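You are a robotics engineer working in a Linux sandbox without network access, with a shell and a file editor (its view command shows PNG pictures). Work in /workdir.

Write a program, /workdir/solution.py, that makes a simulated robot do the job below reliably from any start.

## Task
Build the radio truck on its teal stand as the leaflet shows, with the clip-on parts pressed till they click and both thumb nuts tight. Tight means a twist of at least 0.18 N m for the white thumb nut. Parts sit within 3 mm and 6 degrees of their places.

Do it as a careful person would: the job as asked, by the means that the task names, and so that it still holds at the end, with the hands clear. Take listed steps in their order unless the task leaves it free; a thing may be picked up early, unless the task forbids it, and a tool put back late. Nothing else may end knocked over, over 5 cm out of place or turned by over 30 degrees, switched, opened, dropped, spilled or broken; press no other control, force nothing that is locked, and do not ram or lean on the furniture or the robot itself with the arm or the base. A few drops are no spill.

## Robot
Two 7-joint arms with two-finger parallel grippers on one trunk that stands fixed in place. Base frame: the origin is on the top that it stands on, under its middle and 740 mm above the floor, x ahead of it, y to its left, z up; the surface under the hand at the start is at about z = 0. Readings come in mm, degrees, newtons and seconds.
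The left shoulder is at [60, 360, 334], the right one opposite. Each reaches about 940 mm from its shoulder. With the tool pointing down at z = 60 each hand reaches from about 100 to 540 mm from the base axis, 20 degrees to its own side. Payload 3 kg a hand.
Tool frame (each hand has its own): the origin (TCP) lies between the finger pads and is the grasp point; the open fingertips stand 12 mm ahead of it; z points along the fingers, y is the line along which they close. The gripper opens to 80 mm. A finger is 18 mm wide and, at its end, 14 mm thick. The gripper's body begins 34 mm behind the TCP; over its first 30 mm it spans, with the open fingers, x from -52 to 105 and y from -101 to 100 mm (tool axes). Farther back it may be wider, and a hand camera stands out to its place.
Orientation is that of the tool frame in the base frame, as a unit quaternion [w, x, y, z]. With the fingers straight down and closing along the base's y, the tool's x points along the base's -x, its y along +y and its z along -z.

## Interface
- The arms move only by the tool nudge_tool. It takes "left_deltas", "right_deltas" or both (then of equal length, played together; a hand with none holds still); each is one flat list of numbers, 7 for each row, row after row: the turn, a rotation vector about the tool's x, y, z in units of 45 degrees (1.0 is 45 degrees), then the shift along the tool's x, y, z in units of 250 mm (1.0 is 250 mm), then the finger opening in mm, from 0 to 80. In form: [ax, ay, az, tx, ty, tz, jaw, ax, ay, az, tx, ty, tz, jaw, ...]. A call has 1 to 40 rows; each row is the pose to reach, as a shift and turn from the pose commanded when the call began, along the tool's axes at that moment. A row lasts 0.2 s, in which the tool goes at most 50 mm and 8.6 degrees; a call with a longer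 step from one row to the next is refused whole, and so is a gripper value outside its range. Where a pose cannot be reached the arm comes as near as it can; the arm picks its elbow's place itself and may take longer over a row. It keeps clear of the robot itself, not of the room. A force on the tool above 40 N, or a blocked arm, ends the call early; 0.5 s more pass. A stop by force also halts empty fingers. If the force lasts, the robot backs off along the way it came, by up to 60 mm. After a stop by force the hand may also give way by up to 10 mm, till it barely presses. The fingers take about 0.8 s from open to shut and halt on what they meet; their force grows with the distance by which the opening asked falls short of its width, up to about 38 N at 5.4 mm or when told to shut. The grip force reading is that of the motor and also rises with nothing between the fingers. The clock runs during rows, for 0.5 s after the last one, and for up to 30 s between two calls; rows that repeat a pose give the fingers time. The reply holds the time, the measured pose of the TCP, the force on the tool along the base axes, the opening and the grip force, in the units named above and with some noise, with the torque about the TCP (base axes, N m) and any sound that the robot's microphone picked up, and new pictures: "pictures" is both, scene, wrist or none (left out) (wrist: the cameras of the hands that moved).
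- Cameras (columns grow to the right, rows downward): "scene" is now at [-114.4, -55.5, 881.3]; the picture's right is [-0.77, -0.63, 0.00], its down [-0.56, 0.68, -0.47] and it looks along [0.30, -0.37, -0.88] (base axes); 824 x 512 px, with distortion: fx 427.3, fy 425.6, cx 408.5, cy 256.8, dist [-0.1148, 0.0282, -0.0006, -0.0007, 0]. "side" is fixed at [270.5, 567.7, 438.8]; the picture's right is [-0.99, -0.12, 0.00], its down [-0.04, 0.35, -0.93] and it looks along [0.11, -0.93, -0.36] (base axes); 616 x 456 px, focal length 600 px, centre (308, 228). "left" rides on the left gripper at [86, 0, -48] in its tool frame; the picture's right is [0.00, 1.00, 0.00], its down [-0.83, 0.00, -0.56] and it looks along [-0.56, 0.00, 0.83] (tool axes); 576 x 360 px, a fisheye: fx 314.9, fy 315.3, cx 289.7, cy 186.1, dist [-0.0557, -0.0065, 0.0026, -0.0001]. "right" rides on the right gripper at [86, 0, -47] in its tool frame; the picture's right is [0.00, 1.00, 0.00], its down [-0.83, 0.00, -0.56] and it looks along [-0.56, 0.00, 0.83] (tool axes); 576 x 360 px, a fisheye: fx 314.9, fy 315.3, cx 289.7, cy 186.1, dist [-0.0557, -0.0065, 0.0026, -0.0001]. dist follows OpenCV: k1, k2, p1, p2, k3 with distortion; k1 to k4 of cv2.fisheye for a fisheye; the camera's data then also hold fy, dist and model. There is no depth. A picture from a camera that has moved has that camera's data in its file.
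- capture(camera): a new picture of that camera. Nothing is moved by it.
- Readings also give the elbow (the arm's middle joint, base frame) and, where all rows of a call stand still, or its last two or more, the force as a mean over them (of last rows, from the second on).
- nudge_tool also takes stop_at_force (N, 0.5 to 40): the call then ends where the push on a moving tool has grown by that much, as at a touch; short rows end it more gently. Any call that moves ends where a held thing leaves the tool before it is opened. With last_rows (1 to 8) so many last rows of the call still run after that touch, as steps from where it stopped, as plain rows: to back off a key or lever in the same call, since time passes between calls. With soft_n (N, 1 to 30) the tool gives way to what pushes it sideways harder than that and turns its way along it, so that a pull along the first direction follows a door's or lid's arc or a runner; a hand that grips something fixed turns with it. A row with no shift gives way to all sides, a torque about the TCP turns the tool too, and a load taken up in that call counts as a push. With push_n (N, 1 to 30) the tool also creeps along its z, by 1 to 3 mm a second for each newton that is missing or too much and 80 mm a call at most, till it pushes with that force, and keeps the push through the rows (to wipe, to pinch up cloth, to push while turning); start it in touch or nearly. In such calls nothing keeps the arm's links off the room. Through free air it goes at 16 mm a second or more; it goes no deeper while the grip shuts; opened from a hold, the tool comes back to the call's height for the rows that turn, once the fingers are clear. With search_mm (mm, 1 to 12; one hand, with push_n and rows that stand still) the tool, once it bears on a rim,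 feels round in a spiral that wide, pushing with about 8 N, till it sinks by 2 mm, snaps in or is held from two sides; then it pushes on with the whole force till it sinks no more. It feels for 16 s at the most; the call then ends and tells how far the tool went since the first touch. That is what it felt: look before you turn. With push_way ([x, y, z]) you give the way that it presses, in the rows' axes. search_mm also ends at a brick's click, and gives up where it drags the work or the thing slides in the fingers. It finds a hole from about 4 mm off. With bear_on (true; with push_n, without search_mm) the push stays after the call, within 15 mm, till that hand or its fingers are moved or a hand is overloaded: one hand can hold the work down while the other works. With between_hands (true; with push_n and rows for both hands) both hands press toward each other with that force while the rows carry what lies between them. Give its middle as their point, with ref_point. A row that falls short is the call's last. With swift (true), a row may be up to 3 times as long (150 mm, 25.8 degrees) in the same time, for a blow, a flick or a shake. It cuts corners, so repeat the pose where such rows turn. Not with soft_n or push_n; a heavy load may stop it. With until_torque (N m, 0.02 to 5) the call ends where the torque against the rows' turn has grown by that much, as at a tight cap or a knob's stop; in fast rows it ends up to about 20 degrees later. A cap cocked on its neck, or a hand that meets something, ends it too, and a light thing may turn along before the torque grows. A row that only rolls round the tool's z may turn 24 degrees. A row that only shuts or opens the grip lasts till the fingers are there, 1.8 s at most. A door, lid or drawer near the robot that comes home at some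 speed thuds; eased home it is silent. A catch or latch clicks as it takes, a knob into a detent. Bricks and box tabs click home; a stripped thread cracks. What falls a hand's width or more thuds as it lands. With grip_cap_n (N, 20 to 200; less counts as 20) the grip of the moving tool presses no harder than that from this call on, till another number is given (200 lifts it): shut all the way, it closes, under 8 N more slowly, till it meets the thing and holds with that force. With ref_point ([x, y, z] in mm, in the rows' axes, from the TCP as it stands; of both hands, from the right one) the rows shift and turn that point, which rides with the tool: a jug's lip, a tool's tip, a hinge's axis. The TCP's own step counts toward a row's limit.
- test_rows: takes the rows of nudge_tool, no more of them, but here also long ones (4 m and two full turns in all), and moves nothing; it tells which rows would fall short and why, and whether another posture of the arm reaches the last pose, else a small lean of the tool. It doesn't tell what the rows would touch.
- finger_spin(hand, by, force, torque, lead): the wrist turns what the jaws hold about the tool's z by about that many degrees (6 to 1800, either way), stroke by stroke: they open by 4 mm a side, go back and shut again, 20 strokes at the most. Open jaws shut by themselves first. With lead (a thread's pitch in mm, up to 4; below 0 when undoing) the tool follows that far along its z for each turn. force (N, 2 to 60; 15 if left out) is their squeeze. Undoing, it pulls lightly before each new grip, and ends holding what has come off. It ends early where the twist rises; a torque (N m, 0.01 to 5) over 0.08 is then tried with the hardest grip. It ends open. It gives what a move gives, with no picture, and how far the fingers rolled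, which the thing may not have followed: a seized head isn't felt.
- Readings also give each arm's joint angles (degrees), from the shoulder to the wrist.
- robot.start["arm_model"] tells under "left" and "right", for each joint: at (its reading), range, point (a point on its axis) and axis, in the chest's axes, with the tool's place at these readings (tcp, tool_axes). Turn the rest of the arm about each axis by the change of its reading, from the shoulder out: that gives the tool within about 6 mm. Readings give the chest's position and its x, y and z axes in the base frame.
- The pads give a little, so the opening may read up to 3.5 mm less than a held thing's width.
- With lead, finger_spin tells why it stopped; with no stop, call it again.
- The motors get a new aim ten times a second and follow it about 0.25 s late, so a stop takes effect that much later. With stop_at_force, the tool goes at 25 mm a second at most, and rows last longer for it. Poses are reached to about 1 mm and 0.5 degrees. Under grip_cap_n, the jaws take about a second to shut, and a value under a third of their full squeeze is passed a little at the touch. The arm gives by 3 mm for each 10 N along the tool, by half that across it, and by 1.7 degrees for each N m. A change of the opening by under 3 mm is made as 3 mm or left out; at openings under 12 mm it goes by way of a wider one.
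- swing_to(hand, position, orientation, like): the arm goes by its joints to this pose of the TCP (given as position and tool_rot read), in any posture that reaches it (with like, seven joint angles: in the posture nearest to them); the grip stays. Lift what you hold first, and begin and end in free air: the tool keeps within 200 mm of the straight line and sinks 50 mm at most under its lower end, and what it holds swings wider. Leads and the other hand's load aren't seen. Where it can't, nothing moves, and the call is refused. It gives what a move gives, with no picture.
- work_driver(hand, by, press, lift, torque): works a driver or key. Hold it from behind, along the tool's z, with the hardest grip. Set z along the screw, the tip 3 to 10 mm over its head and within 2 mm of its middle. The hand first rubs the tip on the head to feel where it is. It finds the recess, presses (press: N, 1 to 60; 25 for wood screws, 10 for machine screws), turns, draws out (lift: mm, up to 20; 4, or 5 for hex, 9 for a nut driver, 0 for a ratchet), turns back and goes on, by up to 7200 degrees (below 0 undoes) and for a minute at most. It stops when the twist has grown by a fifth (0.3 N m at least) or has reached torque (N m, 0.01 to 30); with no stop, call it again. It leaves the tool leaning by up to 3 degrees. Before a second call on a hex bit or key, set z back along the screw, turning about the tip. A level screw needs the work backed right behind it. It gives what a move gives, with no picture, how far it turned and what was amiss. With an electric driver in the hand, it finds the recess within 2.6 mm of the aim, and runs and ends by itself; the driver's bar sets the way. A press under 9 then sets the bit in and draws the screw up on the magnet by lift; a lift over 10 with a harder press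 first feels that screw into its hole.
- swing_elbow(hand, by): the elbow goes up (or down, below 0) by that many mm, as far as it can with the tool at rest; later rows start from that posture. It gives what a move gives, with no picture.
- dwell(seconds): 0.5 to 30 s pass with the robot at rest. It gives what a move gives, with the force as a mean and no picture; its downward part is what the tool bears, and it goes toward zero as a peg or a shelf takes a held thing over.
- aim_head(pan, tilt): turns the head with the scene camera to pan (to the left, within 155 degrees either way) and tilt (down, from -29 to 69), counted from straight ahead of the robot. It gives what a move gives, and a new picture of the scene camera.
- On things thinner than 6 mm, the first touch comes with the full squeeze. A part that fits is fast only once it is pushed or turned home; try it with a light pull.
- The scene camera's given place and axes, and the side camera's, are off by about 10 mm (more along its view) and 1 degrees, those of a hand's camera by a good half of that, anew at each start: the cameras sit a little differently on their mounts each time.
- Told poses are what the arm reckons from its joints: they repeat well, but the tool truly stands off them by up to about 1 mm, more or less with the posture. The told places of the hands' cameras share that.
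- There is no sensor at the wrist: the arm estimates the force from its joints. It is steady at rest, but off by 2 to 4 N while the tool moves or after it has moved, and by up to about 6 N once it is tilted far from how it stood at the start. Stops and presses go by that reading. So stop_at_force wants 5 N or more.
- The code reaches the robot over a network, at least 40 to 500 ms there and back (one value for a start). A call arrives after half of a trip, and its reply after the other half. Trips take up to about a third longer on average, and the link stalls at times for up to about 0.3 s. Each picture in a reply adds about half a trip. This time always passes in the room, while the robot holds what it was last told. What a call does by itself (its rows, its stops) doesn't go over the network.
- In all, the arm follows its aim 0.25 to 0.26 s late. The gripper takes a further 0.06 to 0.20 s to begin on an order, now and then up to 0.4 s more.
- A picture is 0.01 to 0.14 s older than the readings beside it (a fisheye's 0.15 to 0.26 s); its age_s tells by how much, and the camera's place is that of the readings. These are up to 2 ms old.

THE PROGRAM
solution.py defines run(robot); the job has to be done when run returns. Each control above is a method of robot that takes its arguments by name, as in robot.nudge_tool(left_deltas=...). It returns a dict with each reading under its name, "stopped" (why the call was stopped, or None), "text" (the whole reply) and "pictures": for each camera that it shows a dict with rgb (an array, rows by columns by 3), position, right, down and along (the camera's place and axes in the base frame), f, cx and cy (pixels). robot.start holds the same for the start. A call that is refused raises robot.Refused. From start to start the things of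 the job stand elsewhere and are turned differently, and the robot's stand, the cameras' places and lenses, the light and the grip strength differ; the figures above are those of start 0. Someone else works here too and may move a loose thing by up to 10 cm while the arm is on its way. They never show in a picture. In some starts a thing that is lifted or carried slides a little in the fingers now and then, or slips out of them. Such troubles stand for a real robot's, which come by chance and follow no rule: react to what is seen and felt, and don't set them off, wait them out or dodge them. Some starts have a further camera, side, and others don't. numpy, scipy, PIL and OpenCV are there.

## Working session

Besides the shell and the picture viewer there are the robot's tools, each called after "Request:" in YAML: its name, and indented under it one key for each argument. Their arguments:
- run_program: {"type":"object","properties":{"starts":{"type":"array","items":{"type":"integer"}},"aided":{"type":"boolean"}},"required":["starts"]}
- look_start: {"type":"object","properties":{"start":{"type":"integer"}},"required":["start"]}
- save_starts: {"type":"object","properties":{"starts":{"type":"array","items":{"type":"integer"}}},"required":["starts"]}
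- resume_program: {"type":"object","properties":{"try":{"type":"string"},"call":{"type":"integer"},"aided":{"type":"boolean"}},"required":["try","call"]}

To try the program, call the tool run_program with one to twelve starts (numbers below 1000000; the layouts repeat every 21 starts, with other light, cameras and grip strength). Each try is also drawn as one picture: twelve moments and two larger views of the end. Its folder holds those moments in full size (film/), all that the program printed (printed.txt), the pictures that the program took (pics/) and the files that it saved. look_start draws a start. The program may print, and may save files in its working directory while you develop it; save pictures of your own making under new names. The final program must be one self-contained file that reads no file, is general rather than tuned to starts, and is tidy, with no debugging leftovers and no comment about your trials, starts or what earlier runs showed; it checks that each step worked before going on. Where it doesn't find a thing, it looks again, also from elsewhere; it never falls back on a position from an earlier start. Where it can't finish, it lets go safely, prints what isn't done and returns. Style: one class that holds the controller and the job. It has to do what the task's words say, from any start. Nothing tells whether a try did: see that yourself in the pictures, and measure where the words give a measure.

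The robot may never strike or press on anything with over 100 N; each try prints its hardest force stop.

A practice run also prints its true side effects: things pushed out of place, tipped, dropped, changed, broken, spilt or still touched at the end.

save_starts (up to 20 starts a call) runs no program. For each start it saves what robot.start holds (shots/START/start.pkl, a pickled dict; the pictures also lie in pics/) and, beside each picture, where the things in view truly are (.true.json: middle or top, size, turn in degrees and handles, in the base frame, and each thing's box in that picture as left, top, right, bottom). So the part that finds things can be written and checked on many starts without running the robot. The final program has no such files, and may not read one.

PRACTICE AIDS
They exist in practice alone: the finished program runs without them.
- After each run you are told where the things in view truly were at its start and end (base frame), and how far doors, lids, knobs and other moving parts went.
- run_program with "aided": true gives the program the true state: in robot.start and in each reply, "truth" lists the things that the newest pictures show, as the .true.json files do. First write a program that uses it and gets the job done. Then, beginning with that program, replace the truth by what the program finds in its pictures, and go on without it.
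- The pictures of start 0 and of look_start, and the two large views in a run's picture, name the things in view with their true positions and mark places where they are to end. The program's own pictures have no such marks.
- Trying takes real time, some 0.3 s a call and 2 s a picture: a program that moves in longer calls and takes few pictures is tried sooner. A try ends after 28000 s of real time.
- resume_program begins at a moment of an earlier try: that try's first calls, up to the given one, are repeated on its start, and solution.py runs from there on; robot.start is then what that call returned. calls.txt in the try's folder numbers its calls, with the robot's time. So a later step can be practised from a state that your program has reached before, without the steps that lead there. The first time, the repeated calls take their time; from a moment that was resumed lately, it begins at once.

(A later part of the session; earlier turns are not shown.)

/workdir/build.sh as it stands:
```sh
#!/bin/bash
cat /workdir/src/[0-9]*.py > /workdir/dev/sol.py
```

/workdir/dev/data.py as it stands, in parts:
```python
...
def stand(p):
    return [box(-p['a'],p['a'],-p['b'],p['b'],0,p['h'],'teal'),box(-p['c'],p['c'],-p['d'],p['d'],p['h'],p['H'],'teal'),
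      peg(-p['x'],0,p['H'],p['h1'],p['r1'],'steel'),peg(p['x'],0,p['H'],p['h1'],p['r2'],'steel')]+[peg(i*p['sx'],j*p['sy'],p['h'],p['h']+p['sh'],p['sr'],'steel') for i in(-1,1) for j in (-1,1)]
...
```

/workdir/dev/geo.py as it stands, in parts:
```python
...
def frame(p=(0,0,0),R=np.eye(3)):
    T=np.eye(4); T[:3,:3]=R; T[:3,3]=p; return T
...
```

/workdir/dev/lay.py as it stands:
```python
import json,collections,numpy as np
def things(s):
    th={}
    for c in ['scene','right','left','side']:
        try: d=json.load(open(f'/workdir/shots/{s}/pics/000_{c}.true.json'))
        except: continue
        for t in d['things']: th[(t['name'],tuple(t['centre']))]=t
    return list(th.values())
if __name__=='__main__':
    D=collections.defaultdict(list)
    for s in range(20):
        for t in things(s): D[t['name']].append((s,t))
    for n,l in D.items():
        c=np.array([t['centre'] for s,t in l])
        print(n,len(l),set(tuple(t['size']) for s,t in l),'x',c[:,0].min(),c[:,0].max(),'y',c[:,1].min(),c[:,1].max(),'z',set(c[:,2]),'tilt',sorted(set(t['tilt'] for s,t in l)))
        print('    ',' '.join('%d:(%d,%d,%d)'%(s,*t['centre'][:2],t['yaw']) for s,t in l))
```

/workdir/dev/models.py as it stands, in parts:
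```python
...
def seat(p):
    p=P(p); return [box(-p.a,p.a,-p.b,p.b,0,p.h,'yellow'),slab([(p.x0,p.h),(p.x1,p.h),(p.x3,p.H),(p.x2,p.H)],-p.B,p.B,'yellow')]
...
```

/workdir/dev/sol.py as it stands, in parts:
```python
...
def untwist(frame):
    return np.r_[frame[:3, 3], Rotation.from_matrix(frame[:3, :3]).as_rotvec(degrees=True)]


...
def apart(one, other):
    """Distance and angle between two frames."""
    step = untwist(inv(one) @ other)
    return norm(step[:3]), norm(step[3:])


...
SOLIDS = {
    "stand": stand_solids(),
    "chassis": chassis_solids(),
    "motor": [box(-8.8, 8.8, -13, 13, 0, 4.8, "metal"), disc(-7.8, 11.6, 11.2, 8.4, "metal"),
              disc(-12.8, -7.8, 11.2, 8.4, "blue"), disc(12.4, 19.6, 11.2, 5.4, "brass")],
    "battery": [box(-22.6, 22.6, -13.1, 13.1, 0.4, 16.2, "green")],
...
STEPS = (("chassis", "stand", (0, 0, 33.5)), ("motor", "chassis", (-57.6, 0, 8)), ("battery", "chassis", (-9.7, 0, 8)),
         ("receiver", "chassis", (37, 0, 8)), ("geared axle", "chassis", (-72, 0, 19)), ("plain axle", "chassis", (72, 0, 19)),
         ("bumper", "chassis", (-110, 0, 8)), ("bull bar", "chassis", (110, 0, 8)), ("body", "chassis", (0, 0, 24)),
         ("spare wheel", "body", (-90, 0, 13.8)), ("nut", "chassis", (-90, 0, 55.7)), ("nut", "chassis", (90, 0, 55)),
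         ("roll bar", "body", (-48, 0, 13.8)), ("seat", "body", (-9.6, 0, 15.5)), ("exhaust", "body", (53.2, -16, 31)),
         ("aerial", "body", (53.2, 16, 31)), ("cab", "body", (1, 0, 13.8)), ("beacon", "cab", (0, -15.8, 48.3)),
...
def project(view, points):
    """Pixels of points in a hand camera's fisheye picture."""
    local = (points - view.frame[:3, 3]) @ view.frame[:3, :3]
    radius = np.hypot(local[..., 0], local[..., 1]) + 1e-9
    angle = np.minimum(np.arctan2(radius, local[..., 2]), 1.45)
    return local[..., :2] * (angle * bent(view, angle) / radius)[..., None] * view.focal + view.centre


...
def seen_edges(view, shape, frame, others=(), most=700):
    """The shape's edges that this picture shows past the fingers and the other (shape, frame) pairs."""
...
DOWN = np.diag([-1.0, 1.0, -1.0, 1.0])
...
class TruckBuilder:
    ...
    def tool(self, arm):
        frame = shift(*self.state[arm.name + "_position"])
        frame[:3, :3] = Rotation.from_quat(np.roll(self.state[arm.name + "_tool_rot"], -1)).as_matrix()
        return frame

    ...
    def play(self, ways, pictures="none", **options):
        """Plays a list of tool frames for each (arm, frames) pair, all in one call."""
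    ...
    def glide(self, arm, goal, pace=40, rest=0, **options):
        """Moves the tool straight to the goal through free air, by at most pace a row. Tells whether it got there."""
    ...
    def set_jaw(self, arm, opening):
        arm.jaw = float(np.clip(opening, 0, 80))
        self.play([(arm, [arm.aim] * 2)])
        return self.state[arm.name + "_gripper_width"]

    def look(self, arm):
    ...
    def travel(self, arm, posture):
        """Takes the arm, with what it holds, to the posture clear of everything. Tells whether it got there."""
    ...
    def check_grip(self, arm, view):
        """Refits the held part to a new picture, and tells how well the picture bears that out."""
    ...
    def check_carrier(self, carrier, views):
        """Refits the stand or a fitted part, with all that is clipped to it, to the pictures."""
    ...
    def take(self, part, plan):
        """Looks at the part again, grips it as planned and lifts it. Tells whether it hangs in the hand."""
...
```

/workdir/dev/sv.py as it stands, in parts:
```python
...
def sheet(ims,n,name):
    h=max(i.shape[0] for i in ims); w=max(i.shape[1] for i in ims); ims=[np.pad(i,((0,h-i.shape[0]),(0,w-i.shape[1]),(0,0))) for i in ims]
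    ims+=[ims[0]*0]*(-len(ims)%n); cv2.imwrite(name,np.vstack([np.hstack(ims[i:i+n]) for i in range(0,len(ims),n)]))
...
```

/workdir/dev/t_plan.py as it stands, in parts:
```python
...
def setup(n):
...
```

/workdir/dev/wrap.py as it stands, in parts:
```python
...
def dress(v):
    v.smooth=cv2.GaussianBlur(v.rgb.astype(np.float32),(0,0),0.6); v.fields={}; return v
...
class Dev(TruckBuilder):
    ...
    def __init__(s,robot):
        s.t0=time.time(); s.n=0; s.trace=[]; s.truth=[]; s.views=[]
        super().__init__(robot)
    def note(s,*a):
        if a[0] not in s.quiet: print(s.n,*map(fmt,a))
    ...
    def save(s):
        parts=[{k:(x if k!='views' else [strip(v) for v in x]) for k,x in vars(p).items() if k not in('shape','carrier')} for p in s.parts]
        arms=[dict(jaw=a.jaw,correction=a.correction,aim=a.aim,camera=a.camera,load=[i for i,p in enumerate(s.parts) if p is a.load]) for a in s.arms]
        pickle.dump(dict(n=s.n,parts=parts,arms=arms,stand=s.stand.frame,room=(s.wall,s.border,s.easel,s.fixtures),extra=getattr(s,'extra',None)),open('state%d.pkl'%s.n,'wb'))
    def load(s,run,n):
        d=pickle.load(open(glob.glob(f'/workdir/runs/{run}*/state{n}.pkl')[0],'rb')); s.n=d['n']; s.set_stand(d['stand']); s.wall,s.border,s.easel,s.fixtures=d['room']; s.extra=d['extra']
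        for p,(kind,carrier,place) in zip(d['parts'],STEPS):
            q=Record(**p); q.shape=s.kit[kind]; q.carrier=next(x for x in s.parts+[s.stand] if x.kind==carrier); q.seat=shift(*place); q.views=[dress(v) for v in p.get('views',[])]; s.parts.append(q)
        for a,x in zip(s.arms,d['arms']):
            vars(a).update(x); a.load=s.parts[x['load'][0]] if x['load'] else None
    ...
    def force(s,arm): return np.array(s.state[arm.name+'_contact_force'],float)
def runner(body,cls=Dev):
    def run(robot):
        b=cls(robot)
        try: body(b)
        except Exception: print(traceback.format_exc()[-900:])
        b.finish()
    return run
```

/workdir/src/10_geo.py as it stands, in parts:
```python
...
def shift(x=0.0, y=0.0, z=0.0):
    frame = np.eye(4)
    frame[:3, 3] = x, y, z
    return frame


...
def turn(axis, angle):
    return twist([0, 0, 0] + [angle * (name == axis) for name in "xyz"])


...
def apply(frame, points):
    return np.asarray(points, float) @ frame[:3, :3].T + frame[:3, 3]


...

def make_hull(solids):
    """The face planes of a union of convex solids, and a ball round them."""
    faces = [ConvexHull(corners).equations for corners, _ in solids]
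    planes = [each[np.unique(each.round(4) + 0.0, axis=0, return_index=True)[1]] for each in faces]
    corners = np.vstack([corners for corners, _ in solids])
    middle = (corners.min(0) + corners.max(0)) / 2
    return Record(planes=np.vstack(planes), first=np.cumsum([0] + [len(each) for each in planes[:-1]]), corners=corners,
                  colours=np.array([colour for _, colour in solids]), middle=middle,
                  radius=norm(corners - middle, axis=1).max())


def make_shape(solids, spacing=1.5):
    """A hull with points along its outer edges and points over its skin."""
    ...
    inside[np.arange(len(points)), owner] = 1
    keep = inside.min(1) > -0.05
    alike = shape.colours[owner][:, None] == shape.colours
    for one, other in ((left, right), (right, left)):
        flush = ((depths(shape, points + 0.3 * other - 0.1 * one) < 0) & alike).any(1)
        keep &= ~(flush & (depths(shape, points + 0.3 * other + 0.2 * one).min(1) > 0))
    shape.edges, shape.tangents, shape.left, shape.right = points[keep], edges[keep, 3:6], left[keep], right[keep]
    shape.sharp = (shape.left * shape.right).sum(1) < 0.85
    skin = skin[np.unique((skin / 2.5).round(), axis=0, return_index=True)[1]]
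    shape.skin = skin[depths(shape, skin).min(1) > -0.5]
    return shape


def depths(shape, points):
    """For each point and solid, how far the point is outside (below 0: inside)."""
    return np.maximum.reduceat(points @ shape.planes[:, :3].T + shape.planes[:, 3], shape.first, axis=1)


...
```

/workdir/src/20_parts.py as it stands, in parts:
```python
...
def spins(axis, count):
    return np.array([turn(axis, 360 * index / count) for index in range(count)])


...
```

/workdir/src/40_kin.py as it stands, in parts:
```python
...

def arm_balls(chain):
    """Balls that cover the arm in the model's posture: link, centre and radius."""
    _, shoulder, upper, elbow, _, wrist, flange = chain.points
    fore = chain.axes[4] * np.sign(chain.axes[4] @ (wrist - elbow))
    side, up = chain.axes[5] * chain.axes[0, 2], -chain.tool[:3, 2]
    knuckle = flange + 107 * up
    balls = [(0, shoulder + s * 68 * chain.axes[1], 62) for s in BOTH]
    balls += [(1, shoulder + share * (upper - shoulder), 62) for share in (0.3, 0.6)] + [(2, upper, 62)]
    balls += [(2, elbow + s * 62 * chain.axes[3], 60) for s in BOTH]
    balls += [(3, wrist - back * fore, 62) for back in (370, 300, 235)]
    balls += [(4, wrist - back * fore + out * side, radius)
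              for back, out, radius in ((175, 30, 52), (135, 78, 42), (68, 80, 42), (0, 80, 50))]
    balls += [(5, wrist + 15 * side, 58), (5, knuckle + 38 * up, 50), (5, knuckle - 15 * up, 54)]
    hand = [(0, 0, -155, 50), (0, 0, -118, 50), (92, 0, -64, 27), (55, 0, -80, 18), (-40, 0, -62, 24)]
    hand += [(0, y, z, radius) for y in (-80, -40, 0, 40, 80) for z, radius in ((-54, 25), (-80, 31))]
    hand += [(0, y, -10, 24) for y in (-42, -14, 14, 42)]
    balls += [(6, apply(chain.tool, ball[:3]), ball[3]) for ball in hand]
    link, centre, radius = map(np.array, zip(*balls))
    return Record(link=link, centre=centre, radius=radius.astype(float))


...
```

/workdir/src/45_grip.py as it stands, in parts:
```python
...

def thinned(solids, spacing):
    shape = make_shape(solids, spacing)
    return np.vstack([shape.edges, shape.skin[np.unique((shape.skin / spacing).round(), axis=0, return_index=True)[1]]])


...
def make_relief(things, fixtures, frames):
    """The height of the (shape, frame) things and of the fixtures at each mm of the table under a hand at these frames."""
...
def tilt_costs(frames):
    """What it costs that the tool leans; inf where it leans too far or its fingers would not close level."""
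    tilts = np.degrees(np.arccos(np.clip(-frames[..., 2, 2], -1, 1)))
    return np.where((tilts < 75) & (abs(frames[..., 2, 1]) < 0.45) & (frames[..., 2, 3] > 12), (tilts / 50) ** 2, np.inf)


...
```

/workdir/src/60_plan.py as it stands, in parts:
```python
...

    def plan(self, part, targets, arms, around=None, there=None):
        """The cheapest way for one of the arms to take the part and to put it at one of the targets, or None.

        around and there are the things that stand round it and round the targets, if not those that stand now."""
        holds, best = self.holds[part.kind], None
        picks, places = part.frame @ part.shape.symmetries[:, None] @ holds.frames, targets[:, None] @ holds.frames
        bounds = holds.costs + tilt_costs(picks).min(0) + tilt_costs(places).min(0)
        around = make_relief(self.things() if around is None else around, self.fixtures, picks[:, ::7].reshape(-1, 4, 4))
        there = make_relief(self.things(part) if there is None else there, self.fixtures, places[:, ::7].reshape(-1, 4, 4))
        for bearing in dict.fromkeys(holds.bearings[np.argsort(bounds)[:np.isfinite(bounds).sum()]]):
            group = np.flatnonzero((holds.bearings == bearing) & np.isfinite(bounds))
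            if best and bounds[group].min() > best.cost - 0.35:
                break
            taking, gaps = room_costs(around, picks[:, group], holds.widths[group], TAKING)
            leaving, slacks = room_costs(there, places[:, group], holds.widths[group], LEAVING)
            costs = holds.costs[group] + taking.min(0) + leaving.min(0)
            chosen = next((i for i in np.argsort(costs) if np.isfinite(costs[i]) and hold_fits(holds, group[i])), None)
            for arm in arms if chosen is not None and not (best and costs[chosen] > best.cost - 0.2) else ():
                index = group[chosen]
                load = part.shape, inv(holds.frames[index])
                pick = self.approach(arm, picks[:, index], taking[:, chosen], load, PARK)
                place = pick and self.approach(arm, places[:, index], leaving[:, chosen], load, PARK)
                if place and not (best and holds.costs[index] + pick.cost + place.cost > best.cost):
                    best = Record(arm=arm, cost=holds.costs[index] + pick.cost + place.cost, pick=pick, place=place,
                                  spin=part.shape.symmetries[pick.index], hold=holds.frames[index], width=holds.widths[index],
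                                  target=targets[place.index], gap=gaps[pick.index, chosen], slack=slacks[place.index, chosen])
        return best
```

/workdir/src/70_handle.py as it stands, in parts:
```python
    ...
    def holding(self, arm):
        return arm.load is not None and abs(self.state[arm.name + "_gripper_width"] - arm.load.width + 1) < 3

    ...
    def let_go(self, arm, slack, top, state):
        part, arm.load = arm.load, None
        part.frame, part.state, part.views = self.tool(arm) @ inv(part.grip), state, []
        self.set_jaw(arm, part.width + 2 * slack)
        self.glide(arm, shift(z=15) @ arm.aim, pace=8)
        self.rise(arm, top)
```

Request:
run_program:
  starts: [1]

```text
start 1: the program ran to its end; ended at 208 s after 84 calls; force stops 0; side effects: truck chassis is still touched; picture: runs/020_start1/film.png
truly, at the start (base frame, mm): truck chassis middle [195.0, -251.0, 33.0], turned 110.0 degrees; truck battery middle [469.0, 296.0, 9.0], turned -65.0 degrees; plain axle middle [124.0, 156.0, 27.0], turned -150.0 degrees; geared axle middle [359.0, 279.0, 27.0], turned -130.0 degrees; truck body middle [342.0, -358.0, 18.0], turned 83.0 degrees; spare wheel middle [403.0, 153.0, 9.0], turned -148.0 degrees; truck motor middle [425.0, 62.0, 10.0], turned 23.0 degrees; radio receiver middle [214.0, 17.0, 8.0], turned 114.0 degrees; truck bumper middle [328.0, -166.0, 7.0], turned -1.0 degrees; bull bar middle [434.0, -66.0, 13.0], turned -112.0 degrees; white thumb nut middle [402.0, -2.0, 7.0], turned 54.0 degrees; white thumb nut middle [182.0, -33.0, 7.0], turned -31.0 degrees; truck seat middle [243.0, -70.0, 17.0], turned -95.0 degrees; roll bar middle [219.0, 302.0, 6.0], turned 157.0 degrees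; truck aerial middle [469.0, 158.0, 46.0], turned -107.0 degrees; exhaust stack middle [295.0, 126.0, 7.0], turned 124.0 degrees
truly, at the end (base frame, mm): truck chassis middle [195.0, -252.0, 153.0], turned 110.0 degrees; truck battery middle [469.0, 296.0, 9.0], turned -65.0 degrees; plain axle middle [124.0, 156.0, 27.0], turned -150.0 degrees; geared axle middle [359.0, 279.0, 27.0], turned -130.0 degrees; truck body middle [342.0, -358.0, 18.0], turned 83.0 degrees; spare wheel middle [403.0, 153.0, 9.0], turned -148.0 degrees; truck motor middle [425.0, 62.0, 10.0], turned 23.0 degrees; radio receiver middle [214.0, 17.0, 8.0], turned 114.0 degrees; truck bumper middle [328.0, -166.0, 7.0], turned -1.0 degrees; bull bar middle [434.0, -66.0, 13.0], turned -112.0 degrees; white thumb nut middle [402.0, -2.0, 7.0], turned 54.0 degrees; white thumb nut middle [182.0, -33.0, 7.0], turned -31.0 degrees; truck seat middle [243.0, -70.0, 17.0], turned -95.0 degrees; roll bar middle [219.0, 302.0, 6.0], turned 157.0 degrees; truck aerial middle [469.0, 158.0, 46.0], turned -107.0 degrees; exhaust stack middle [295.0, 126.0, 7.0], turned 124.0 degrees
left [ 3.79  0.5   8.61 -0.68 -0.41 -0.21] [324.36   0.33  -0.36   0.     0.   -89.97]
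right [-3.31 -2.1   3.64 -0.16  0.91  0.08] [325.87   0.24   0.07  -0.    -0.   -90.  ]
[('chas', 195, -251), ('moto', 427, 59), ('batt', 468, 296), ('rece', 214, 17), ('gear', 359, 279), ('plai', 124, 156), ('bump', 332, -166), ('bull', 441, -49), ('body', 342, -357), ('spar', 402, 154), ('nut', 403, -2), ('nut', 182, -33), ('roll', 246, 290), ('seat', 242, -71), ('exha', 307, 109), ('aeri', 468, 158), ('cab', 458, -311), ('beac', 339, 117), ('beac', 485, -205)]
left 2.2544682531006215 [ 42.   0.  14. 180.  -0.   0.]
78 place chassis 0.69 [-0.4 -0.2 0.3 0.1 0.1 -0.0] 6
80 place chassis 0.75 [0.0 -0.0 -0.0 0.0 0.0 0.0] 7
82 shut 51.50 51.80 [-0.1 0.4 0.5 0.1 0.2 0.2]
True
calls 84 123 s
```

```bash
cd /workdir; python3 - <<'E'
p='/workdir/src/60_plan.py'; s=open(p).read()
s=s.replace('''    def plan(self, part, targets, arms, around=None, there=None):''','''    def plan(self, part, targets, arms, around=None, there=None, extra=0.0, lean=180):''')
s=s.replace('''if not those that stand now."""''','''if not those that stand now.
        extra is what each target costs, and lean how far the tool may lean there."""''')
s=s.replace('''        bounds = holds.costs + tilt_costs(picks).min(0) + tilt_costs(places).min(0)
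''','''        extra = np.reshape(extra, (-1, 1)) + np.where(-places[..., 2, 2] < np.cos(np.radians(lean)), np.inf, 0)
        bounds = holds.costs + tilt_costs(picks).min(0) + (tilt_costs(places) + extra).min(0)
''')
s=s.replace('''            costs = holds.costs[group] +''','''            leaving += extra[:, group]
            costs = holds.costs[group] +''')
s+='''
    def seat_frame(self, part):
        carrier = part.carrier
        return (carrier.frame if carrier.state == "fitted" else self.seat_frame(carrier)) @ part.seat

    def things_then(self, part):
        """What will stand about when the part's turn comes."""
        before = self.parts[:[each.seat is part.seat for each in self.parts].index(True) + 1]
        waiting = [each for each in before[:-1] if each.state != "fitted"]
        return self.things(before[-1], *waiting) + [(each.shape, self.seat_frame(each)) for each in waiting]

    def plan_fitting(self, part):
        """The plan that takes the part from where it lies straight to its seat, when its turn comes."""
        things = self.things_then(part)
        return self.plan(part, self.seat_frame(part) @ part.shape.symmetries, self.arms,
                         things + [(part.shape, part.frame)], things, lean=2 if part.kind == "nut" else 26)

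    def free_spots(self, part, pose):
        """Lists of frames at which the part could rest in this pose, one list for each of the best spots on the table."""
        x, y = self.stand.frame[:2, 3]
        things = self.things(part) + [(each.shape, self.seat_frame(each)) for each in self.parts if each.state != "fitted"]
        spots = np.mgrid[120:x + 170:15, max(self.wall + 80, y - 480):self.border - 30:15].reshape(2, -1).T
        relief = make_relief(things, self.fixtures, np.array([shift(*spot) for spot in spots[[0, -1]]]))
        low, tall = (cv2.distanceTransform((relief.widened[0] < height).astype(np.uint8), cv2.DIST_L2, 3) for height in (2, 44))
        turns = spins("z", 12) @ pose
        points = thinned_points(part.shape.skin, 8) @ turns[:, :3, :3].transpose(0, 2, 1) + turns[:, None, :3, 3]
        cells = (spots[:, None, None] + points[..., :2] - relief.low).astype(int)
        room, middles = low[cells[..., 0], cells[..., 1]].min(2), tuple((spots - relief.low).astype(int).T)
        costs = np.maximum(0, 1 - room.max(1) / (70 if points[..., 2].max() > 44 else 40)) * 3 + np.maximum(0, 1 - tall[middles] / 125)
        for end in (part.frame, self.seat_frame(part)):
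            costs += np.min([strain(arm.chain, spots) + strain(arm.chain, end[:2, 3]) for arm in self.arms], 0)
        costs += norm(spots - part.frame[:2, 3], axis=1) / 1500 + np.where(room.max(1) > 10, 0, np.inf)
        found = []
        while len(found) < 6 and np.isfinite(costs.min()):
            best = costs.argmin()
            found.append(shift(*spots[best]) @ turns[room[best] > max(10, min(30, 0.6 * room[best].max()))])
            costs[norm(spots - spots[best], axis=1) < 55] = np.inf
        return found

    def plan_shift(self, part):
        """A plan that puts the part on a free spot, upright if it can, from where it is easier to fit; or None."""
        poses, fallback = [template.pose for template in part.shape.templates], None
        upright = (part.frame @ part.shape.symmetries)[:, 2, 2].max() > 0.8
        leans = [0] if upright else [0, -12, 12] + [-28, 28] * (part.shape.centre[2] < 10)
        for pose in poses[:1] + sorted(poses[1:], key=lambda pose: -pose[2, 2])[:0 if upright else 4]:
            for frames in self.free_spots(part, pose):
                targets = np.concatenate([frames @ turn("y", lean) for lean in leans])
                targets[:, 2, 3] -= (targets[:, 2, :3] @ part.shape.corners.T).min(1) + targets[:, 2, 3]
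                plan = self.plan(part, targets, self.arms, extra=np.repeat(np.abs(leans) / 15, len(frames)))
                if plan is None:
                    continue
                plan.rest = frames[plan.place.index % len(frames)]
                after = pose is poses[0] and self.plan_fitting(Record(**dict(vars(part), frame=plan.rest)))
                if after and after.cost < 3:
                    return plan
                plan.cost += after.cost if after else 9
                fallback = min(fallback or plan, plan, key=lambda each: each.cost)
            if fallback:
                break
        return fallback
'''
open(p,'w').write(s)
p='/workdir/src/45_grip.py'; s=open(p).read()
s=s.replace('''def thinned(solids, spacing):
    shape = make_shape(solids, spacing)
    return np.vstack([shape.edges, shape.skin[np.unique((shape.skin / spacing).round(), axis=0, return_index=True)[1]]])
''','''def thinned(solids, spacing):
    shape = make_shape(solids, spacing)
    return np.vstack([shape.edges, thinned_points(shape.skin, spacing)])
''')
open(p,'w').write(s)
p='/workdir/src/10_geo.py'; s=open(p).read()
s=s.replace('''    skin = skin[np.unique((skin / 2.5).round(), axis=0, return_index=True)[1]]
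''','''    skin = thinned_points(skin, 2.5)
''').replace('''def make_hull(solids):''','''def thinned_points(points, spacing):
    return points[np.unique((points / spacing).round(), axis=0, return_index=True)[1]]


def make_hull(solids):''')
open(p,'w').write(s)
p='/workdir/src/40_kin.py'; s=open(p).read()
s=s.replace('''def arm_balls(chain):''','''def strain(chain, spots):
    """Roughly how awkward it is for the arm to work at these spots of the table."""
    distance = norm(spots - chain.points[0, :2], axis=-1)
    return np.maximum(0, 330 - distance) / 80 + np.maximum(0, distance - 660) / 70


def arm_balls(chain):''')
open(p,'w').write(s)
p='/workdir/src/70_handle.py'; s=open(p).read()
s+='''
    def put_down(self, arm, plan):
        """Sets the held part down on the table as planned."""
        part = arm.load
        if not self.travel(arm, plan.place.hover) or not self.holding(arm):
            return False
        top = arm.aim[2, 3]
        self.check_grip(arm, self.look(arm))
        goal = plan.target @ part.grip
        self.glide(arm, shift(z=14) @ goal)
        self.glide(arm, shift(z=-0.5) @ goal, rest=2, stop_at_force=9)
        self.let_go(arm, plan.slack, top, "loose")
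        part.frame = plan.rest
        return True
'''
open(p,'w').write(s)
E
./build.sh; cat > dev/t_all.py <<'E'
from t_plan import *
def setup2(n):
    b=setup(n); loose=b.parts; b.parts=[]; rng=np.random.default_rng(n)
    for kind,carrier,place in STEPS:
        c=next(p for p in b.parts+[b.stand] if p.kind==carrier); q=next((q for q in loose if q.kind==kind and q.state=='loose'),None)
        p=Record(kind=kind,shape=b.kit[kind],carrier=c,seat=shift(*place),state='lost')
        if q: q.state='x'; p.frame,p.state=q.frame,'loose'
        b.parts.append(p)
    for p in b.parts:
        while p.state=='lost':
            T=shift(rng.uniform(100,b.stand.frame[0,3]+150),b.stand.frame[1,3]+rng.uniform(-380,300))@turn('z',rng.uniform(0,360)); P=apply(T,p.shape.skin[::10])
            if min(cdist(P[:,:2],apply(f,s.skin[::10])[:,:2]).min() for s,f in b.things())>25 and depths(b.mounts,P).min()>40: p.frame,p.state=T,'loose'
    return b
if __name__=='__main__':
  for n in map(int,sys.argv[1:]):
    b=setup2(n); out=[]; t0=time.time()
    for p in b.parts:
        t=time.time(); s=''
        for k in range(3):
            pl=b.plan_fitting(p)
            if pl and (pl.cost<3.5 or k): s+='%s%.1f'%(pl.arm.name[0],pl.cost); break
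            pl=b.plan_shift(p)
            if not pl: s+='XX'; break
            s+='>%s%.1f'%(pl.arm.name[0].upper(),pl.cost); p.frame=pl.rest
        out.append('%s %s'%(p.kind[:5],s)+('(%.0fs)'%(time.time()-t) if time.time()-t>15 else ''))
        p.frame,p.state=b.seat_frame(p),'fitted'
    print(n,b.stand.frame[:2,3],'%.0fs'%(time.time()-t0),'|'.join(out),flush=True)
E
cd dev; (timeout 560 python3 t_all.py 0 1 > /tmp/a.txt 2>&1 &  timeout 560 python3 t_all.py 3 6 > /tmp/b.txt 2>&1; wait); cat /tmp/a.txt /tmp/b.txt
```

```text
Traceback (most recent call last):
  File "/workdir/dev/t_all.py", line 22, in <module>
    pl=b.plan_shift(p)
  File "/workdir/dev/sol.py", line 1558, in plan_shift
    leans = [0] if upright else [0, -12, 12] + [-28, 28] * (part.shape.centre[2] < 10)
                                               ~~~~~~~~~~^~~~~~~~~~~~~~~~~~~~~~~~~~~~~
TypeError: can't multiply sequence by non-int of type 'numpy.bool'
Traceback (most recent call last):
  File "/workdir/dev/t_all.py", line 22, in <module>
    pl=b.plan_shift(p)
  File "/workdir/dev/sol.py", line 1558, in plan_shift
    leans = [0] if upright else [0, -12, 12] + [-28, 28] * (part.shape.centre[2] < 10)
                                               ~~~~~~~~~~^~~~~~~~~~~~~~~~~~~~~~~~~~~~~
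TypeError: can't multiply sequence by non-int of type 'numpy.bool'
```

```bash
cd /workdir; sed -i 's/\[0, -12, 12\] + \[-28, 28\] \* (part.shape.centre\[2\] < 10)/[0, -12, 12, -28, 28][:5 if part.shape.centre[2] < 10 else 3]/' src/60_plan.py; ./build.sh; cd dev; export OMP_NUM_THREADS=1 OPENBLAS_NUM_THREADS=1; (timeout 560 python3 t_all.py 0 1 > /tmp/a.txt 2>&1 &  timeout 560 python3 t_all.py 3 6 > /tmp/b.txt 2>&1; wait); cat /tmp/a.txt /tmp/b.txt
```

```text
0 [ 325. -300.] 159s chass >R1.1r1.7|motor l1.5|batte >L0.5l1.1|recei XX|geare l0.2|plain l0.5|bumpe >R10.5>L9.7>L9.8(29s)|bull  >R12.0>R9.7>R9.6(31s)|body r2.0|spare l0.3|nut XX|nut >R9.4>R9.1>R9.1(21s)|roll  >L4.0l0.1|seat >R9.1>R9.1>R9.1(22s)|exhau >L9.7>R3.8l0.3(20s)|aeria l0.2|cab l2.9|beaco r1.6|beaco l1.2
1 [325.   0.] 135s chass l2.2|motor l1.5|batte >R0.2r1.0|recei >L3.3l1.2|geare r0.1|plain r0.8|bumpe >L1.7l1.3|bull  XX(34s)|body l0.5|spare r1.0|nut >L1.0r0.1|nut >L2.4l0.7|roll  >R10.2>R9.4>R9.4(50s)|seat XX|exhau XX(24s)|aeria l0.2|cab r0.6|beaco r0.4|beaco r0.2
3 [275.   0.] 83s chass l1.1|motor XX|batte l0.6|recei XX|geare r1.8|plain l0.3|bumpe r0.9|bull  >R4.0r2.1|body l0.1|spare r0.3|nut XX|nut l0.4|roll  >R9.4>R3.6r0.1|seat XX|exhau >L10.4>R3.0l0.0(26s)|aeria l0.2|cab >R4.3r2.0|beaco r0.3|beaco XX
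6 [ 275. -250.] 103s chass XX|motor l1.5|batte XX|recei >R0.2l0.7|geare l1.9|plain l0.3|bumpe l1.8|bull  >R3.1l1.8|body >R0.8l0.4|spare l0.3|nut >R3.8l0.4|nut XX|roll  XX(32s)|seat r1.6|exhau >R5.5l0.7|aeria l0.4|cab XX|beaco l3.5|beaco XX
```

```bash
cd /workdir; cat > dev/xp.py <<'E'
from wrap import *
def goal_of(b,part): return part.carrier.frame@part.seat@part.spin@part.grip
def rep(b,arm,part,tag=''):
    T=b.tool(arm)@inv(part.grip)@inv(part.spin); G=part.carrier.frame@part.seat
    b.note('  '+tag,'off',untwist(inv(G)@T),'F',b.force(arm),'w',b.state[arm.name+'_gripper_width'])
def align(b,pl,part,heights):
    arm=pl.arm; part.spin=inv(b.seat_frame(part))@pl.target; part.spin[:3,3]=min(part.shape.symmetries,key=lambda s:apart(s,part.spin)[1])[:3,3]
    assert b.travel(arm,pl.place.hover); part.top=arm.aim[2,3]; views=[]
    for h in heights:
        views.append(b.look(arm)); b.check_carrier(part.carrier,views); b.check_grip(arm,views[-1])
        b.glide(arm,shift(z=h)@goal_of(b,part),rest=2)
def way(arm): return (arm.aim[:3,:3].T@[0,0,-1.]).tolist()
def press(b,arm,part,force,search=None,rows=10):
    k=dict(search_mm=search) if search else {}
    r=b.play([(arm,[arm.aim]*rows)],push_n=force,push_way=way(arm),**k); 
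    if search: print('   ',[l for l in r['text'].splitlines() if 'touch' in l or 'felt' in l][:2])
    rep(b,arm,part,'pressed'); return r
def unload(b,arm,part):
    T=b.tool(arm); b.glide(arm,shift(z=0.3)@T,rest=2); rep(b,arm,part,'unloaded')
def fetch(b,part):
    for k in range(4):
        pl=b.plan_fitting(part)
        if pl and (pl.cost<3.5 or k):
            print('==',part.kind,pl.arm.name,'%.1f'%pl.cost,untwist(pl.hold@inv(DOWN)).round(),pl.gap,pl.slack)
            if b.take(part,pl): return pl
            continue
        pl=b.plan_shift(part); print('== shift',part.kind,pl.arm.name,'%.1f'%pl.cost,untwist(pl.hold@inv(DOWN)).round(),pl.rest[:2,3])
        if b.take(part,pl): b.put_down(pl.arm,pl)
def unplan(b):
    pl=b.extra; pl.arm=[a for a in b.arms if a.name==pl.arm][0]; return pl
def keep(b,pl):
    b.extra=Record(**{k:(v if k!='arm' else v.name) for k,v in vars(pl).items()}); b.save(); print('saved',b.n)
E
cat > solution.py <<'E'
import sys; sys.path.insert(0,'/workdir/dev')
from xp import *
def body(b):
    b.load('020',84); pl=unplan(b); p=b.parts[0]; a=pl.arm; b.quiet=('place',)
    align(b,pl,p,(30,10,10)); b.glide(a,shift(z=-1.5)@goal_of(b,p),rest=2,stop_at_force=9); rep(b,a,p,'down')
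    b.let_go(a,pl.slack,p.top,'fitted'); b.check_carrier(p,[b.look(a)]); print(untwist(inv(b.stand.frame)@p.frame)); keep(b,pl)
    for p in b.parts[1:4]:
        pl=fetch(b,p); a=pl.arm; align(b,pl,p,(25,7,7)); keep(b,pl)
        b.glide(a,shift(z=-1)@goal_of(b,p),rest=2,stop_at_force=8); rep(b,a,p,'down')
        press(b,a,p,28); unload(b,a,p); b.let_go(a,pl.slack,p.top,'fitted'); keep(b,pl)
run=runner(body)
E
```

```text
(no output)
```

Request:
resume_program:
  try: "020_start1"
  call: 84

```text
start 1: the program crashed; ended at 208 s after 0 calls; force stops 0; side effects: truck chassis is still touched; picture: runs/021_start1/film.png
truly, at the start (base frame, mm): truck chassis middle [195.0, -251.0, 33.0], turned 110.0 degrees; truck battery middle [469.0, 296.0, 9.0], turned -65.0 degrees; plain axle middle [124.0, 156.0, 27.0], turned -150.0 degrees; geared axle middle [359.0, 279.0, 27.0], turned -130.0 degrees; truck body middle [342.0, -358.0, 18.0], turned 83.0 degrees; spare wheel middle [403.0, 153.0, 9.0], turned -148.0 degrees; truck motor middle [425.0, 62.0, 10.0], turned 23.0 degrees; radio receiver middle [214.0, 17.0, 8.0], turned 114.0 degrees; truck bumper middle [328.0, -166.0, 7.0], turned -1.0 degrees; bull bar middle [434.0, -66.0, 13.0], turned -112.0 degrees; white thumb nut middle [402.0, -2.0, 7.0], turned 54.0 degrees; white thumb nut middle [182.0, -33.0, 7.0], turned -31.0 degrees; truck seat middle [243.0, -70.0, 17.0], turned -95.0 degrees; roll bar middle [219.0, 302.0, 6.0], turned 157.0 degrees; truck aerial middle [469.0, 158.0, 46.0], turned -107.0 degrees; exhaust stack middle [295.0, 126.0, 7.0], turned 124.0 degrees
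truly, at the end (base frame, mm): truck chassis middle [195.0, -252.0, 153.0], turned 110.0 degrees; truck battery middle [469.0, 296.0, 9.0], turned -65.0 degrees; plain axle middle [124.0, 156.0, 27.0], turned -150.0 degrees; geared axle middle [359.0, 279.0, 27.0], turned -130.0 degrees; truck body middle [342.0, -358.0, 18.0], turned 83.0 degrees; spare wheel middle [403.0, 153.0, 9.0], turned -148.0 degrees; truck motor middle [425.0, 62.0, 10.0], turned 23.0 degrees; radio receiver middle [214.0, 17.0, 8.0], turned 114.0 degrees; truck bumper middle [328.0, -166.0, 7.0], turned -1.0 degrees; bull bar middle [434.0, -66.0, 13.0], turned -112.0 degrees; white thumb nut middle [402.0, -2.0, 7.0], turned 54.0 degrees; white thumb nut middle [182.0, -33.0, 7.0], turned -31.0 degrees; truck seat middle [243.0, -70.0, 17.0], turned -95.0 degrees; roll bar middle [219.0, 302.0, 6.0], turned 157.0 degrees; truck aerial middle [469.0, 158.0, 46.0], turned -107.0 degrees; exhaust stack middle [295.0, 126.0, 7.0], turned 124.0 degrees
Traceback (most recent call last):
  File "/workdir/dev/wrap.py", line 50, in run
    b=cls(robot)
  File "/workdir/dev/wrap.py", line 17, in __init__
    super().__init__(robot)
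    ~~~~~~~~~~~~~~~~^^^^^^^
  File "/workdir/dev/sol.py", line 1097, in __init__
    self.arms = [self.make_arm(name) for name in ("left", "right")]
                 ~~~~~~~~~~~~~^^^^^^
  File "/workdir/dev/sol.py", line 1103, in make_arm
    arm.camera = inv(arm.aim) @ make_view(self.robot.start["pictures"][name], np.eye(4)).told
                                          ~~~~~~~~~~~~~~~~~~~~~~~~~~~~^^^^^^
KeyError: 'left'
```

```bash
cd /workdir; python3 - <<'E'
p='dev/wrap.py'; s=open(p).read()
s=s.replace("        super().__init__(robot)\n","        if 'left' not in robot.start.get('pictures',{}) or 'right' not in robot.start['pictures']: robot.start['pictures']=pickle.load(open('/workdir/shots/0/start.pkl','rb'))['pictures']\n        super().__init__(robot)\n")
open(p,'w').write(s)
E
```

```text
(no output)
```

Request:
resume_program:
  try: "020_start1"
  call: 84

```text
start 1: the program ran to its end; ended at 353 s after 74 calls; force stops 2, the hardest at 42 N; side effects: none; picture: runs/022_start1/film.png
truly, at the start (base frame, mm): truck chassis middle [195.0, -251.0, 33.0], turned 110.0 degrees; truck battery middle [469.0, 296.0, 9.0], turned -65.0 degrees; plain axle middle [124.0, 156.0, 27.0], turned -150.0 degrees; geared axle middle [359.0, 279.0, 27.0], turned -130.0 degrees; truck body middle [342.0, -358.0, 18.0], turned 83.0 degrees; spare wheel middle [403.0, 153.0, 9.0], turned -148.0 degrees; truck motor middle [425.0, 62.0, 10.0], turned 23.0 degrees; radio receiver middle [214.0, 17.0, 8.0], turned 114.0 degrees; truck bumper middle [328.0, -166.0, 7.0], turned -1.0 degrees; bull bar middle [434.0, -66.0, 13.0], turned -112.0 degrees; white thumb nut middle [402.0, -2.0, 7.0], turned 54.0 degrees; white thumb nut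 middle [182.0, -33.0, 7.0], turned -31.0 degrees; truck seat middle [243.0, -70.0, 17.0], turned -95.0 degrees; roll bar middle [219.0, 302.0, 6.0], turned 157.0 degrees; truck aerial middle [469.0, 158.0, 46.0], turned -107.0 degrees; exhaust stack middle [295.0, 126.0, 7.0], turned 124.0 degrees
truly, at the end (base frame, mm): truck chassis middle [265.0, 4.0, 37.0], turned -79.0 degrees; truck battery middle [328.0, 4.0, 47.0], turned 90.0 degrees; plain axle middle [124.0, 156.0, 27.0], turned -150.0 degrees; geared axle middle [359.0, 279.0, 27.0], turned -130.0 degrees; truck body middle [342.0, -358.0, 18.0], turned 83.0 degrees; spare wheel middle [403.0, 153.0, 9.0], turned -148.0 degrees; truck motor middle [330.0, 58.0, 16.0], turned -90.0 degrees; radio receiver middle [214.0, 17.0, 8.0], turned 114.0 degrees; truck bumper middle [328.0, -166.0, 7.0], turned -1.0 degrees; bull bar middle [434.0, -66.0, 13.0], turned -112.0 degrees; white thumb nut middle [402.0, -2.0, 7.0], turned 54.0 degrees; white thumb nut middle [182.0, -33.0, 7.0], turned -31.0 degrees; truck seat middle [196.0, -70.0, 17.0], turned -19.0 degrees; roll bar middle [219.0, 302.0, 6.0], turned 157.0 degrees; truck aerial middle [469.0, 158.0, 46.0], turned -107.0 degrees; exhaust stack middle [295.0, 126.0, 7.0], turned 124.0 degrees
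0.5 0.2 7.3 -0.0 0.3 -0.1] F [-1.2 -0.3 -1.7] w 53.60
97 carrier [0.1 0.6 0.0 0.0 -0.0 0.1] [0.02 368]
[ 0.54  0.18 40.83 -0.03  0.32 -0.15]
saved 97
== motor left 1.6 [ 8.  3. 20.  0.  0.  0.] 8.0 2.0
104 shut 32.20 32.40 [-0.2 -0.2 0.2 0.0 0.1 0.3]
108 carrier [-0.1 0.4 -0.1 0.0 -0.0 -0.2] [0.07 357]
108 grip [-0.1 0.1 -0.0 0.2 0.1 -0.0] [0.43 155]
110 carrier [0.4 0.3 0.2 -0.0 0.0 0.1] [0.07 586]
110 grip [-0.3 0.0 0.1 0.1 -0.3 -0.1] [0.38 124]
112 carrier [0.1 0.0 0.0 -0.0 0.0 -0.1] [0.07 724]
112 grip [0.4 0.4 0.1 -0.0 0.2 0.1] [0.46 104]
saved 113
114   down off [0.1 0.1 -0.9 -0.1 0.0 0.1] F [-0.5 0.0 0.0] w 32.20
115   stopped nudge_tool stopped in row 6 (left hand): the force on the tool passed its limit at 40 N (the readings are from after the stop); the commanded pose is now the measured one
115   pressed off [0.5 -0.1 -23.2 -0.3 -0.1 0.1] F [-0.3 0.1 0.1] w 32.20
116   unloaded off [0.5 -0.2 -23.2 -0.2 -0.1 0.1] F [-0.9 0.0 0.5] w 32.20
saved 119
== shift battery left 0.7 [ 0.  4. 18.  0.  0. 90.] [ 165.   -157.26]
125 shut 45.20 45.20 [-0.1 -0.0 0.1 0.0 -0.3 -0.0]
130 grip [0.5 0.4 0.3 -0.2 1.7 0.2] [0.52 120]
== battery left 1.0 [ -1.   0.  20. -13.   0. 180.] 8.0 4.0
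143 shut 26.30 26.20 [0.2 -0.3 -0.3 -0.2 0.1 -0.3]
147 carrier [-0.2 -0.3 -0.0 -0.0 0.0 0.0] [0.07 319]
147 grip [-0.0 0.2 0.6 -0.0 -0.9 0.0] [0.54 74]
149 carrier [0.1 -0.1 -0.1 0.0 0.0 0.0] [0.06 538]
149 grip [-0.3 0.1 -0.3 0.0 0.4 0.1] [0.36 72]
151 carrier [0.1 0.0 -0.0 0.0 0.0 0.0] [0.04 721]
151 grip [0.4 -0.0 -0.1 0.0 0.6 -0.0] [0.39 74]
saved 152
153   down off [0.0 -0.4 -0.8 -0.3 -0.1 0.3] F [-0.2 0.4 -0.4] w 26.30
154   pressed off [3.9 0.9 -12.9 0.0 -0.2 0.3] F [-3.3 1.9 26.9] w 26.30
155   stopped nudge_tool stopped in row 2 (left hand): the force on the tool passed its limit at 42 N (the readings are from after the stop); the commanded pose is now the measured one
155   unloaded off [6.1 2.0 -14.3 0.2 -0.5 0.3] F [0.2 0.7 -0.6] w 26.00
saved 158
Traceback (most recent call last):
  File "/workdir/dev/wrap.py", line 52, in run
    try: body(b)
         ~~~~^^^
  File "solution.py", line 8, in body
    pl=fetch(b,p); a=pl.arm; align(b,pl,p,(25,7,7)); keep(b,pl)
  File "/workdir/dev/xp.py", line 27, in fetch
    pl=b.plan_shift(part); print('== shift',part.kind,pl.arm.name,'%.1f'%pl.cost,untwist(pl.hold@inv(DOWN)).round(),pl.rest[:2,3])
                                                      ^^^^^^
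AttributeError: 'NoneType' object has no attribute 'arm'

calls 158 78 s
```

```bash
cd /workdir; cat $(ls -d runs/* | tail -1)/printed.txt | head -60
```

```text
87 carrier [-0.0 -0.3 -0.0 0.0 -0.0 -0.0] [-0.00 383]
87 grip [0.1 -0.0 0.1 -0.0 -0.4 -0.0] [0.03 122]
89 carrier [-0.2 -0.2 -0.0 0.0 -0.0 -0.0] [0.00 762]
89 grip [-0.0 -0.0 0.0 0.0 -0.7 -0.0] [0.05 123]
91 carrier [-0.2 -0.2 0.0 -0.0 0.0 0.0] [0.00 1085]
91 grip [0.1 0.1 0.0 -0.0 -0.3 0.1] [0.05 124]
93   stopped nudge_tool stopped in row 1 (left hand): the force on the tool changed by as much as was asked; the commanded pose now lies on the row's line, as far along as the tool got
93   down off [0.5 0.2 7.3 -0.0 0.3 -0.1] F [-1.2 -0.3 -1.7] w 53.60
97 carrier [0.1 0.6 0.0 0.0 -0.0 0.1] [0.02 368]
[ 0.54  0.18 40.83 -0.03  0.32 -0.15]
saved 97
== motor left 1.6 [ 8.  3. 20.  0.  0.  0.] 8.0 2.0
104 shut 32.20 32.40 [-0.2 -0.2 0.2 0.0 0.1 0.3]
108 carrier [-0.1 0.4 -0.1 0.0 -0.0 -0.2] [0.07 357]
108 grip [-0.1 0.1 -0.0 0.2 0.1 -0.0] [0.43 155]
110 carrier [0.4 0.3 0.2 -0.0 0.0 0.1] [0.07 586]
110 grip [-0.3 0.0 0.1 0.1 -0.3 -0.1] [0.38 124]
112 carrier [0.1 0.0 0.0 -0.0 0.0 -0.1] [0.07 724]
112 grip [0.4 0.4 0.1 -0.0 0.2 0.1] [0.46 104]
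saved 113
114   down off [0.1 0.1 -0.9 -0.1 0.0 0.1] F [-0.5 0.0 0.0] w 32.20
115   stopped nudge_tool stopped in row 6 (left hand): the force on the tool passed its limit at 40 N (the readings are from after the stop); the commanded pose is now the measured one
115   pressed off [0.5 -0.1 -23.2 -0.3 -0.1 0.1] F [-0.3 0.1 0.1] w 32.20
116   unloaded off [0.5 -0.2 -23.2 -0.2 -0.1 0.1] F [-0.9 0.0 0.5] w 32.20
saved 119
== shift battery left 0.7 [ 0.  4. 18.  0.  0. 90.] [ 165.   -157.26]
125 shut 45.20 45.20 [-0.1 -0.0 0.1 0.0 -0.3 -0.0]
130 grip [0.5 0.4 0.3 -0.2 1.7 0.2] [0.52 120]
== battery left 1.0 [ -1.   0.  20. -13.   0. 180.] 8.0 4.0
143 shut 26.30 26.20 [0.2 -0.3 -0.3 -0.2 0.1 -0.3]
147 carrier [-0.2 -0.3 -0.0 -0.0 0.0 0.0] [0.07 319]
147 grip [-0.0 0.2 0.6 -0.0 -0.9 0.0] [0.54 74]
149 carrier [0.1 -0.1 -0.1 0.0 0.0 0.0] [0.06 538]
149 grip [-0.3 0.1 -0.3 0.0 0.4 0.1] [0.36 72]
151 carrier [0.1 0.0 -0.0 0.0 0.0 0.0] [0.04 721]
151 grip [0.4 -0.0 -0.1 0.0 0.6 -0.0] [0.39 74]
saved 152
153   down off [0.0 -0.4 -0.8 -0.3 -0.1 0.3] F [-0.2 0.4 -0.4] w 26.30
154   pressed off [3.9 0.9 -12.9 0.0 -0.2 0.3] F [-3.3 1.9 26.9] w 26.30
155   stopped nudge_tool stopped in row 2 (left hand): the force on the tool passed its limit at 42 N (the readings are from after the stop); the commanded pose is now the measured one
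155   unloaded off [6.1 2.0 -14.3 0.2 -0.5 0.3] F [0.2 0.7 -0.6] w 26.00
saved 158
Traceback (most recent call last):
  File "/workdir/dev/wrap.py", line 52, in run
    try: body(b)
         ~~~~^^^
  File "solution.py", line 8, in body
    pl=fetch(b,p); a=pl.arm; align(b,pl,p,(25,7,7)); keep(b,pl)
  File "/workdir/dev/xp.py", line 27, in fetch
    pl=b.plan_shift(part); print('== shift',part.kind,pl.arm.name,'%.1f'%pl.cost,untwist(pl.hold@inv(DOWN)).round(),pl.rest[:2,3])
                                                      ^^^^^^
AttributeError: 'NoneType' object has no attribute 'arm'

calls 158 78 s
```

```bash
cd /workdir; cat > dev/show.py <<'E'
"show.py run n1 n2 ... [-z zoom] [-c cols] [-k kind (centre)] [-r radius px] [-n no overlay]"
from wrap import *
import sys,argparse
from sv import sheet
ap=argparse.ArgumentParser(); ap.add_argument('run'); ap.add_argument('ns',nargs='*',type=int); ap.add_argument('-z',type=float,default=1); ap.add_argument('-c',type=int,default=3); ap.add_argument('-k'); ap.add_argument('-r',type=int,default=100); ap.add_argument('-n',action='store_true'); ap.add_argument('-m',type=int,default=300)
A=ap.parse_args(); SH={}
vs=pickle.load(open(glob.glob(f'/workdir/runs/{A.run}*/views.pkl')[0],'rb')); ims=[]
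if not A.ns: print([v.n for v in vs]); sys.exit()
for n in A.ns:
    v=dress(min(vs,key=lambda v:abs(v.n-n))); im=np.clip(255*(v.rgb[...,::-1]/np.percentile(v.rgb,99))**0.75,0,255).astype(np.uint8)
    th=[(SH.get(k) or SH.setdefault(k,make_shape(SOLIDS[k])),T,st,k) for k,T,st in v.things]
    M=np.array([[A.z,0,(A.z-1)/2],[0,A.z,(A.z-1)/2]]); size=(int(576*A.z),int(360*A.z))
    if A.k:
        s,T=sorted([(st!='held',norm(T[:3,3]-v.tool[:3,3]),i) for i,(s,T,st,k) in enumerate(th) if k==A.k])[0],None; s,T=th[s[2]][:2]
        c=project(v,apply(T,s.middle)); M[:,2]=A.z*(A.r-c); size=(int(2*A.r*A.z),)*2
    im=cv2.warpAffine(im,M,size,flags=cv2.INTER_CUBIC)
    for s,T,st,k in [] if A.n else th:
        if norm(T[:3,3]-v.tool[:3,3])>330: continue
        pts=seen_edges(v,s,T,[(a,b) for a,b,_,_ in th if b is not T and norm(b[:3,3]-T[:3,3])<150],A.m)[0]
        for p in project(v,pts)@M[:,:2].T+M[:,2]: cv2.circle(im,(int(round(p[0])),int(round(p[1]))),0 if A.z<2 else 1,(0,255,0) if st=='held' else (255,0,255),-1)
    cv2.putText(im,str(v.n),(3,14),0,0.5,(0,255,255),1); ims.append(im)
sheet(ims,A.c,'/workdir/m1.png')
E
cd dev; python3 show.py 022 87 91 97
```

```text
(no output)
```

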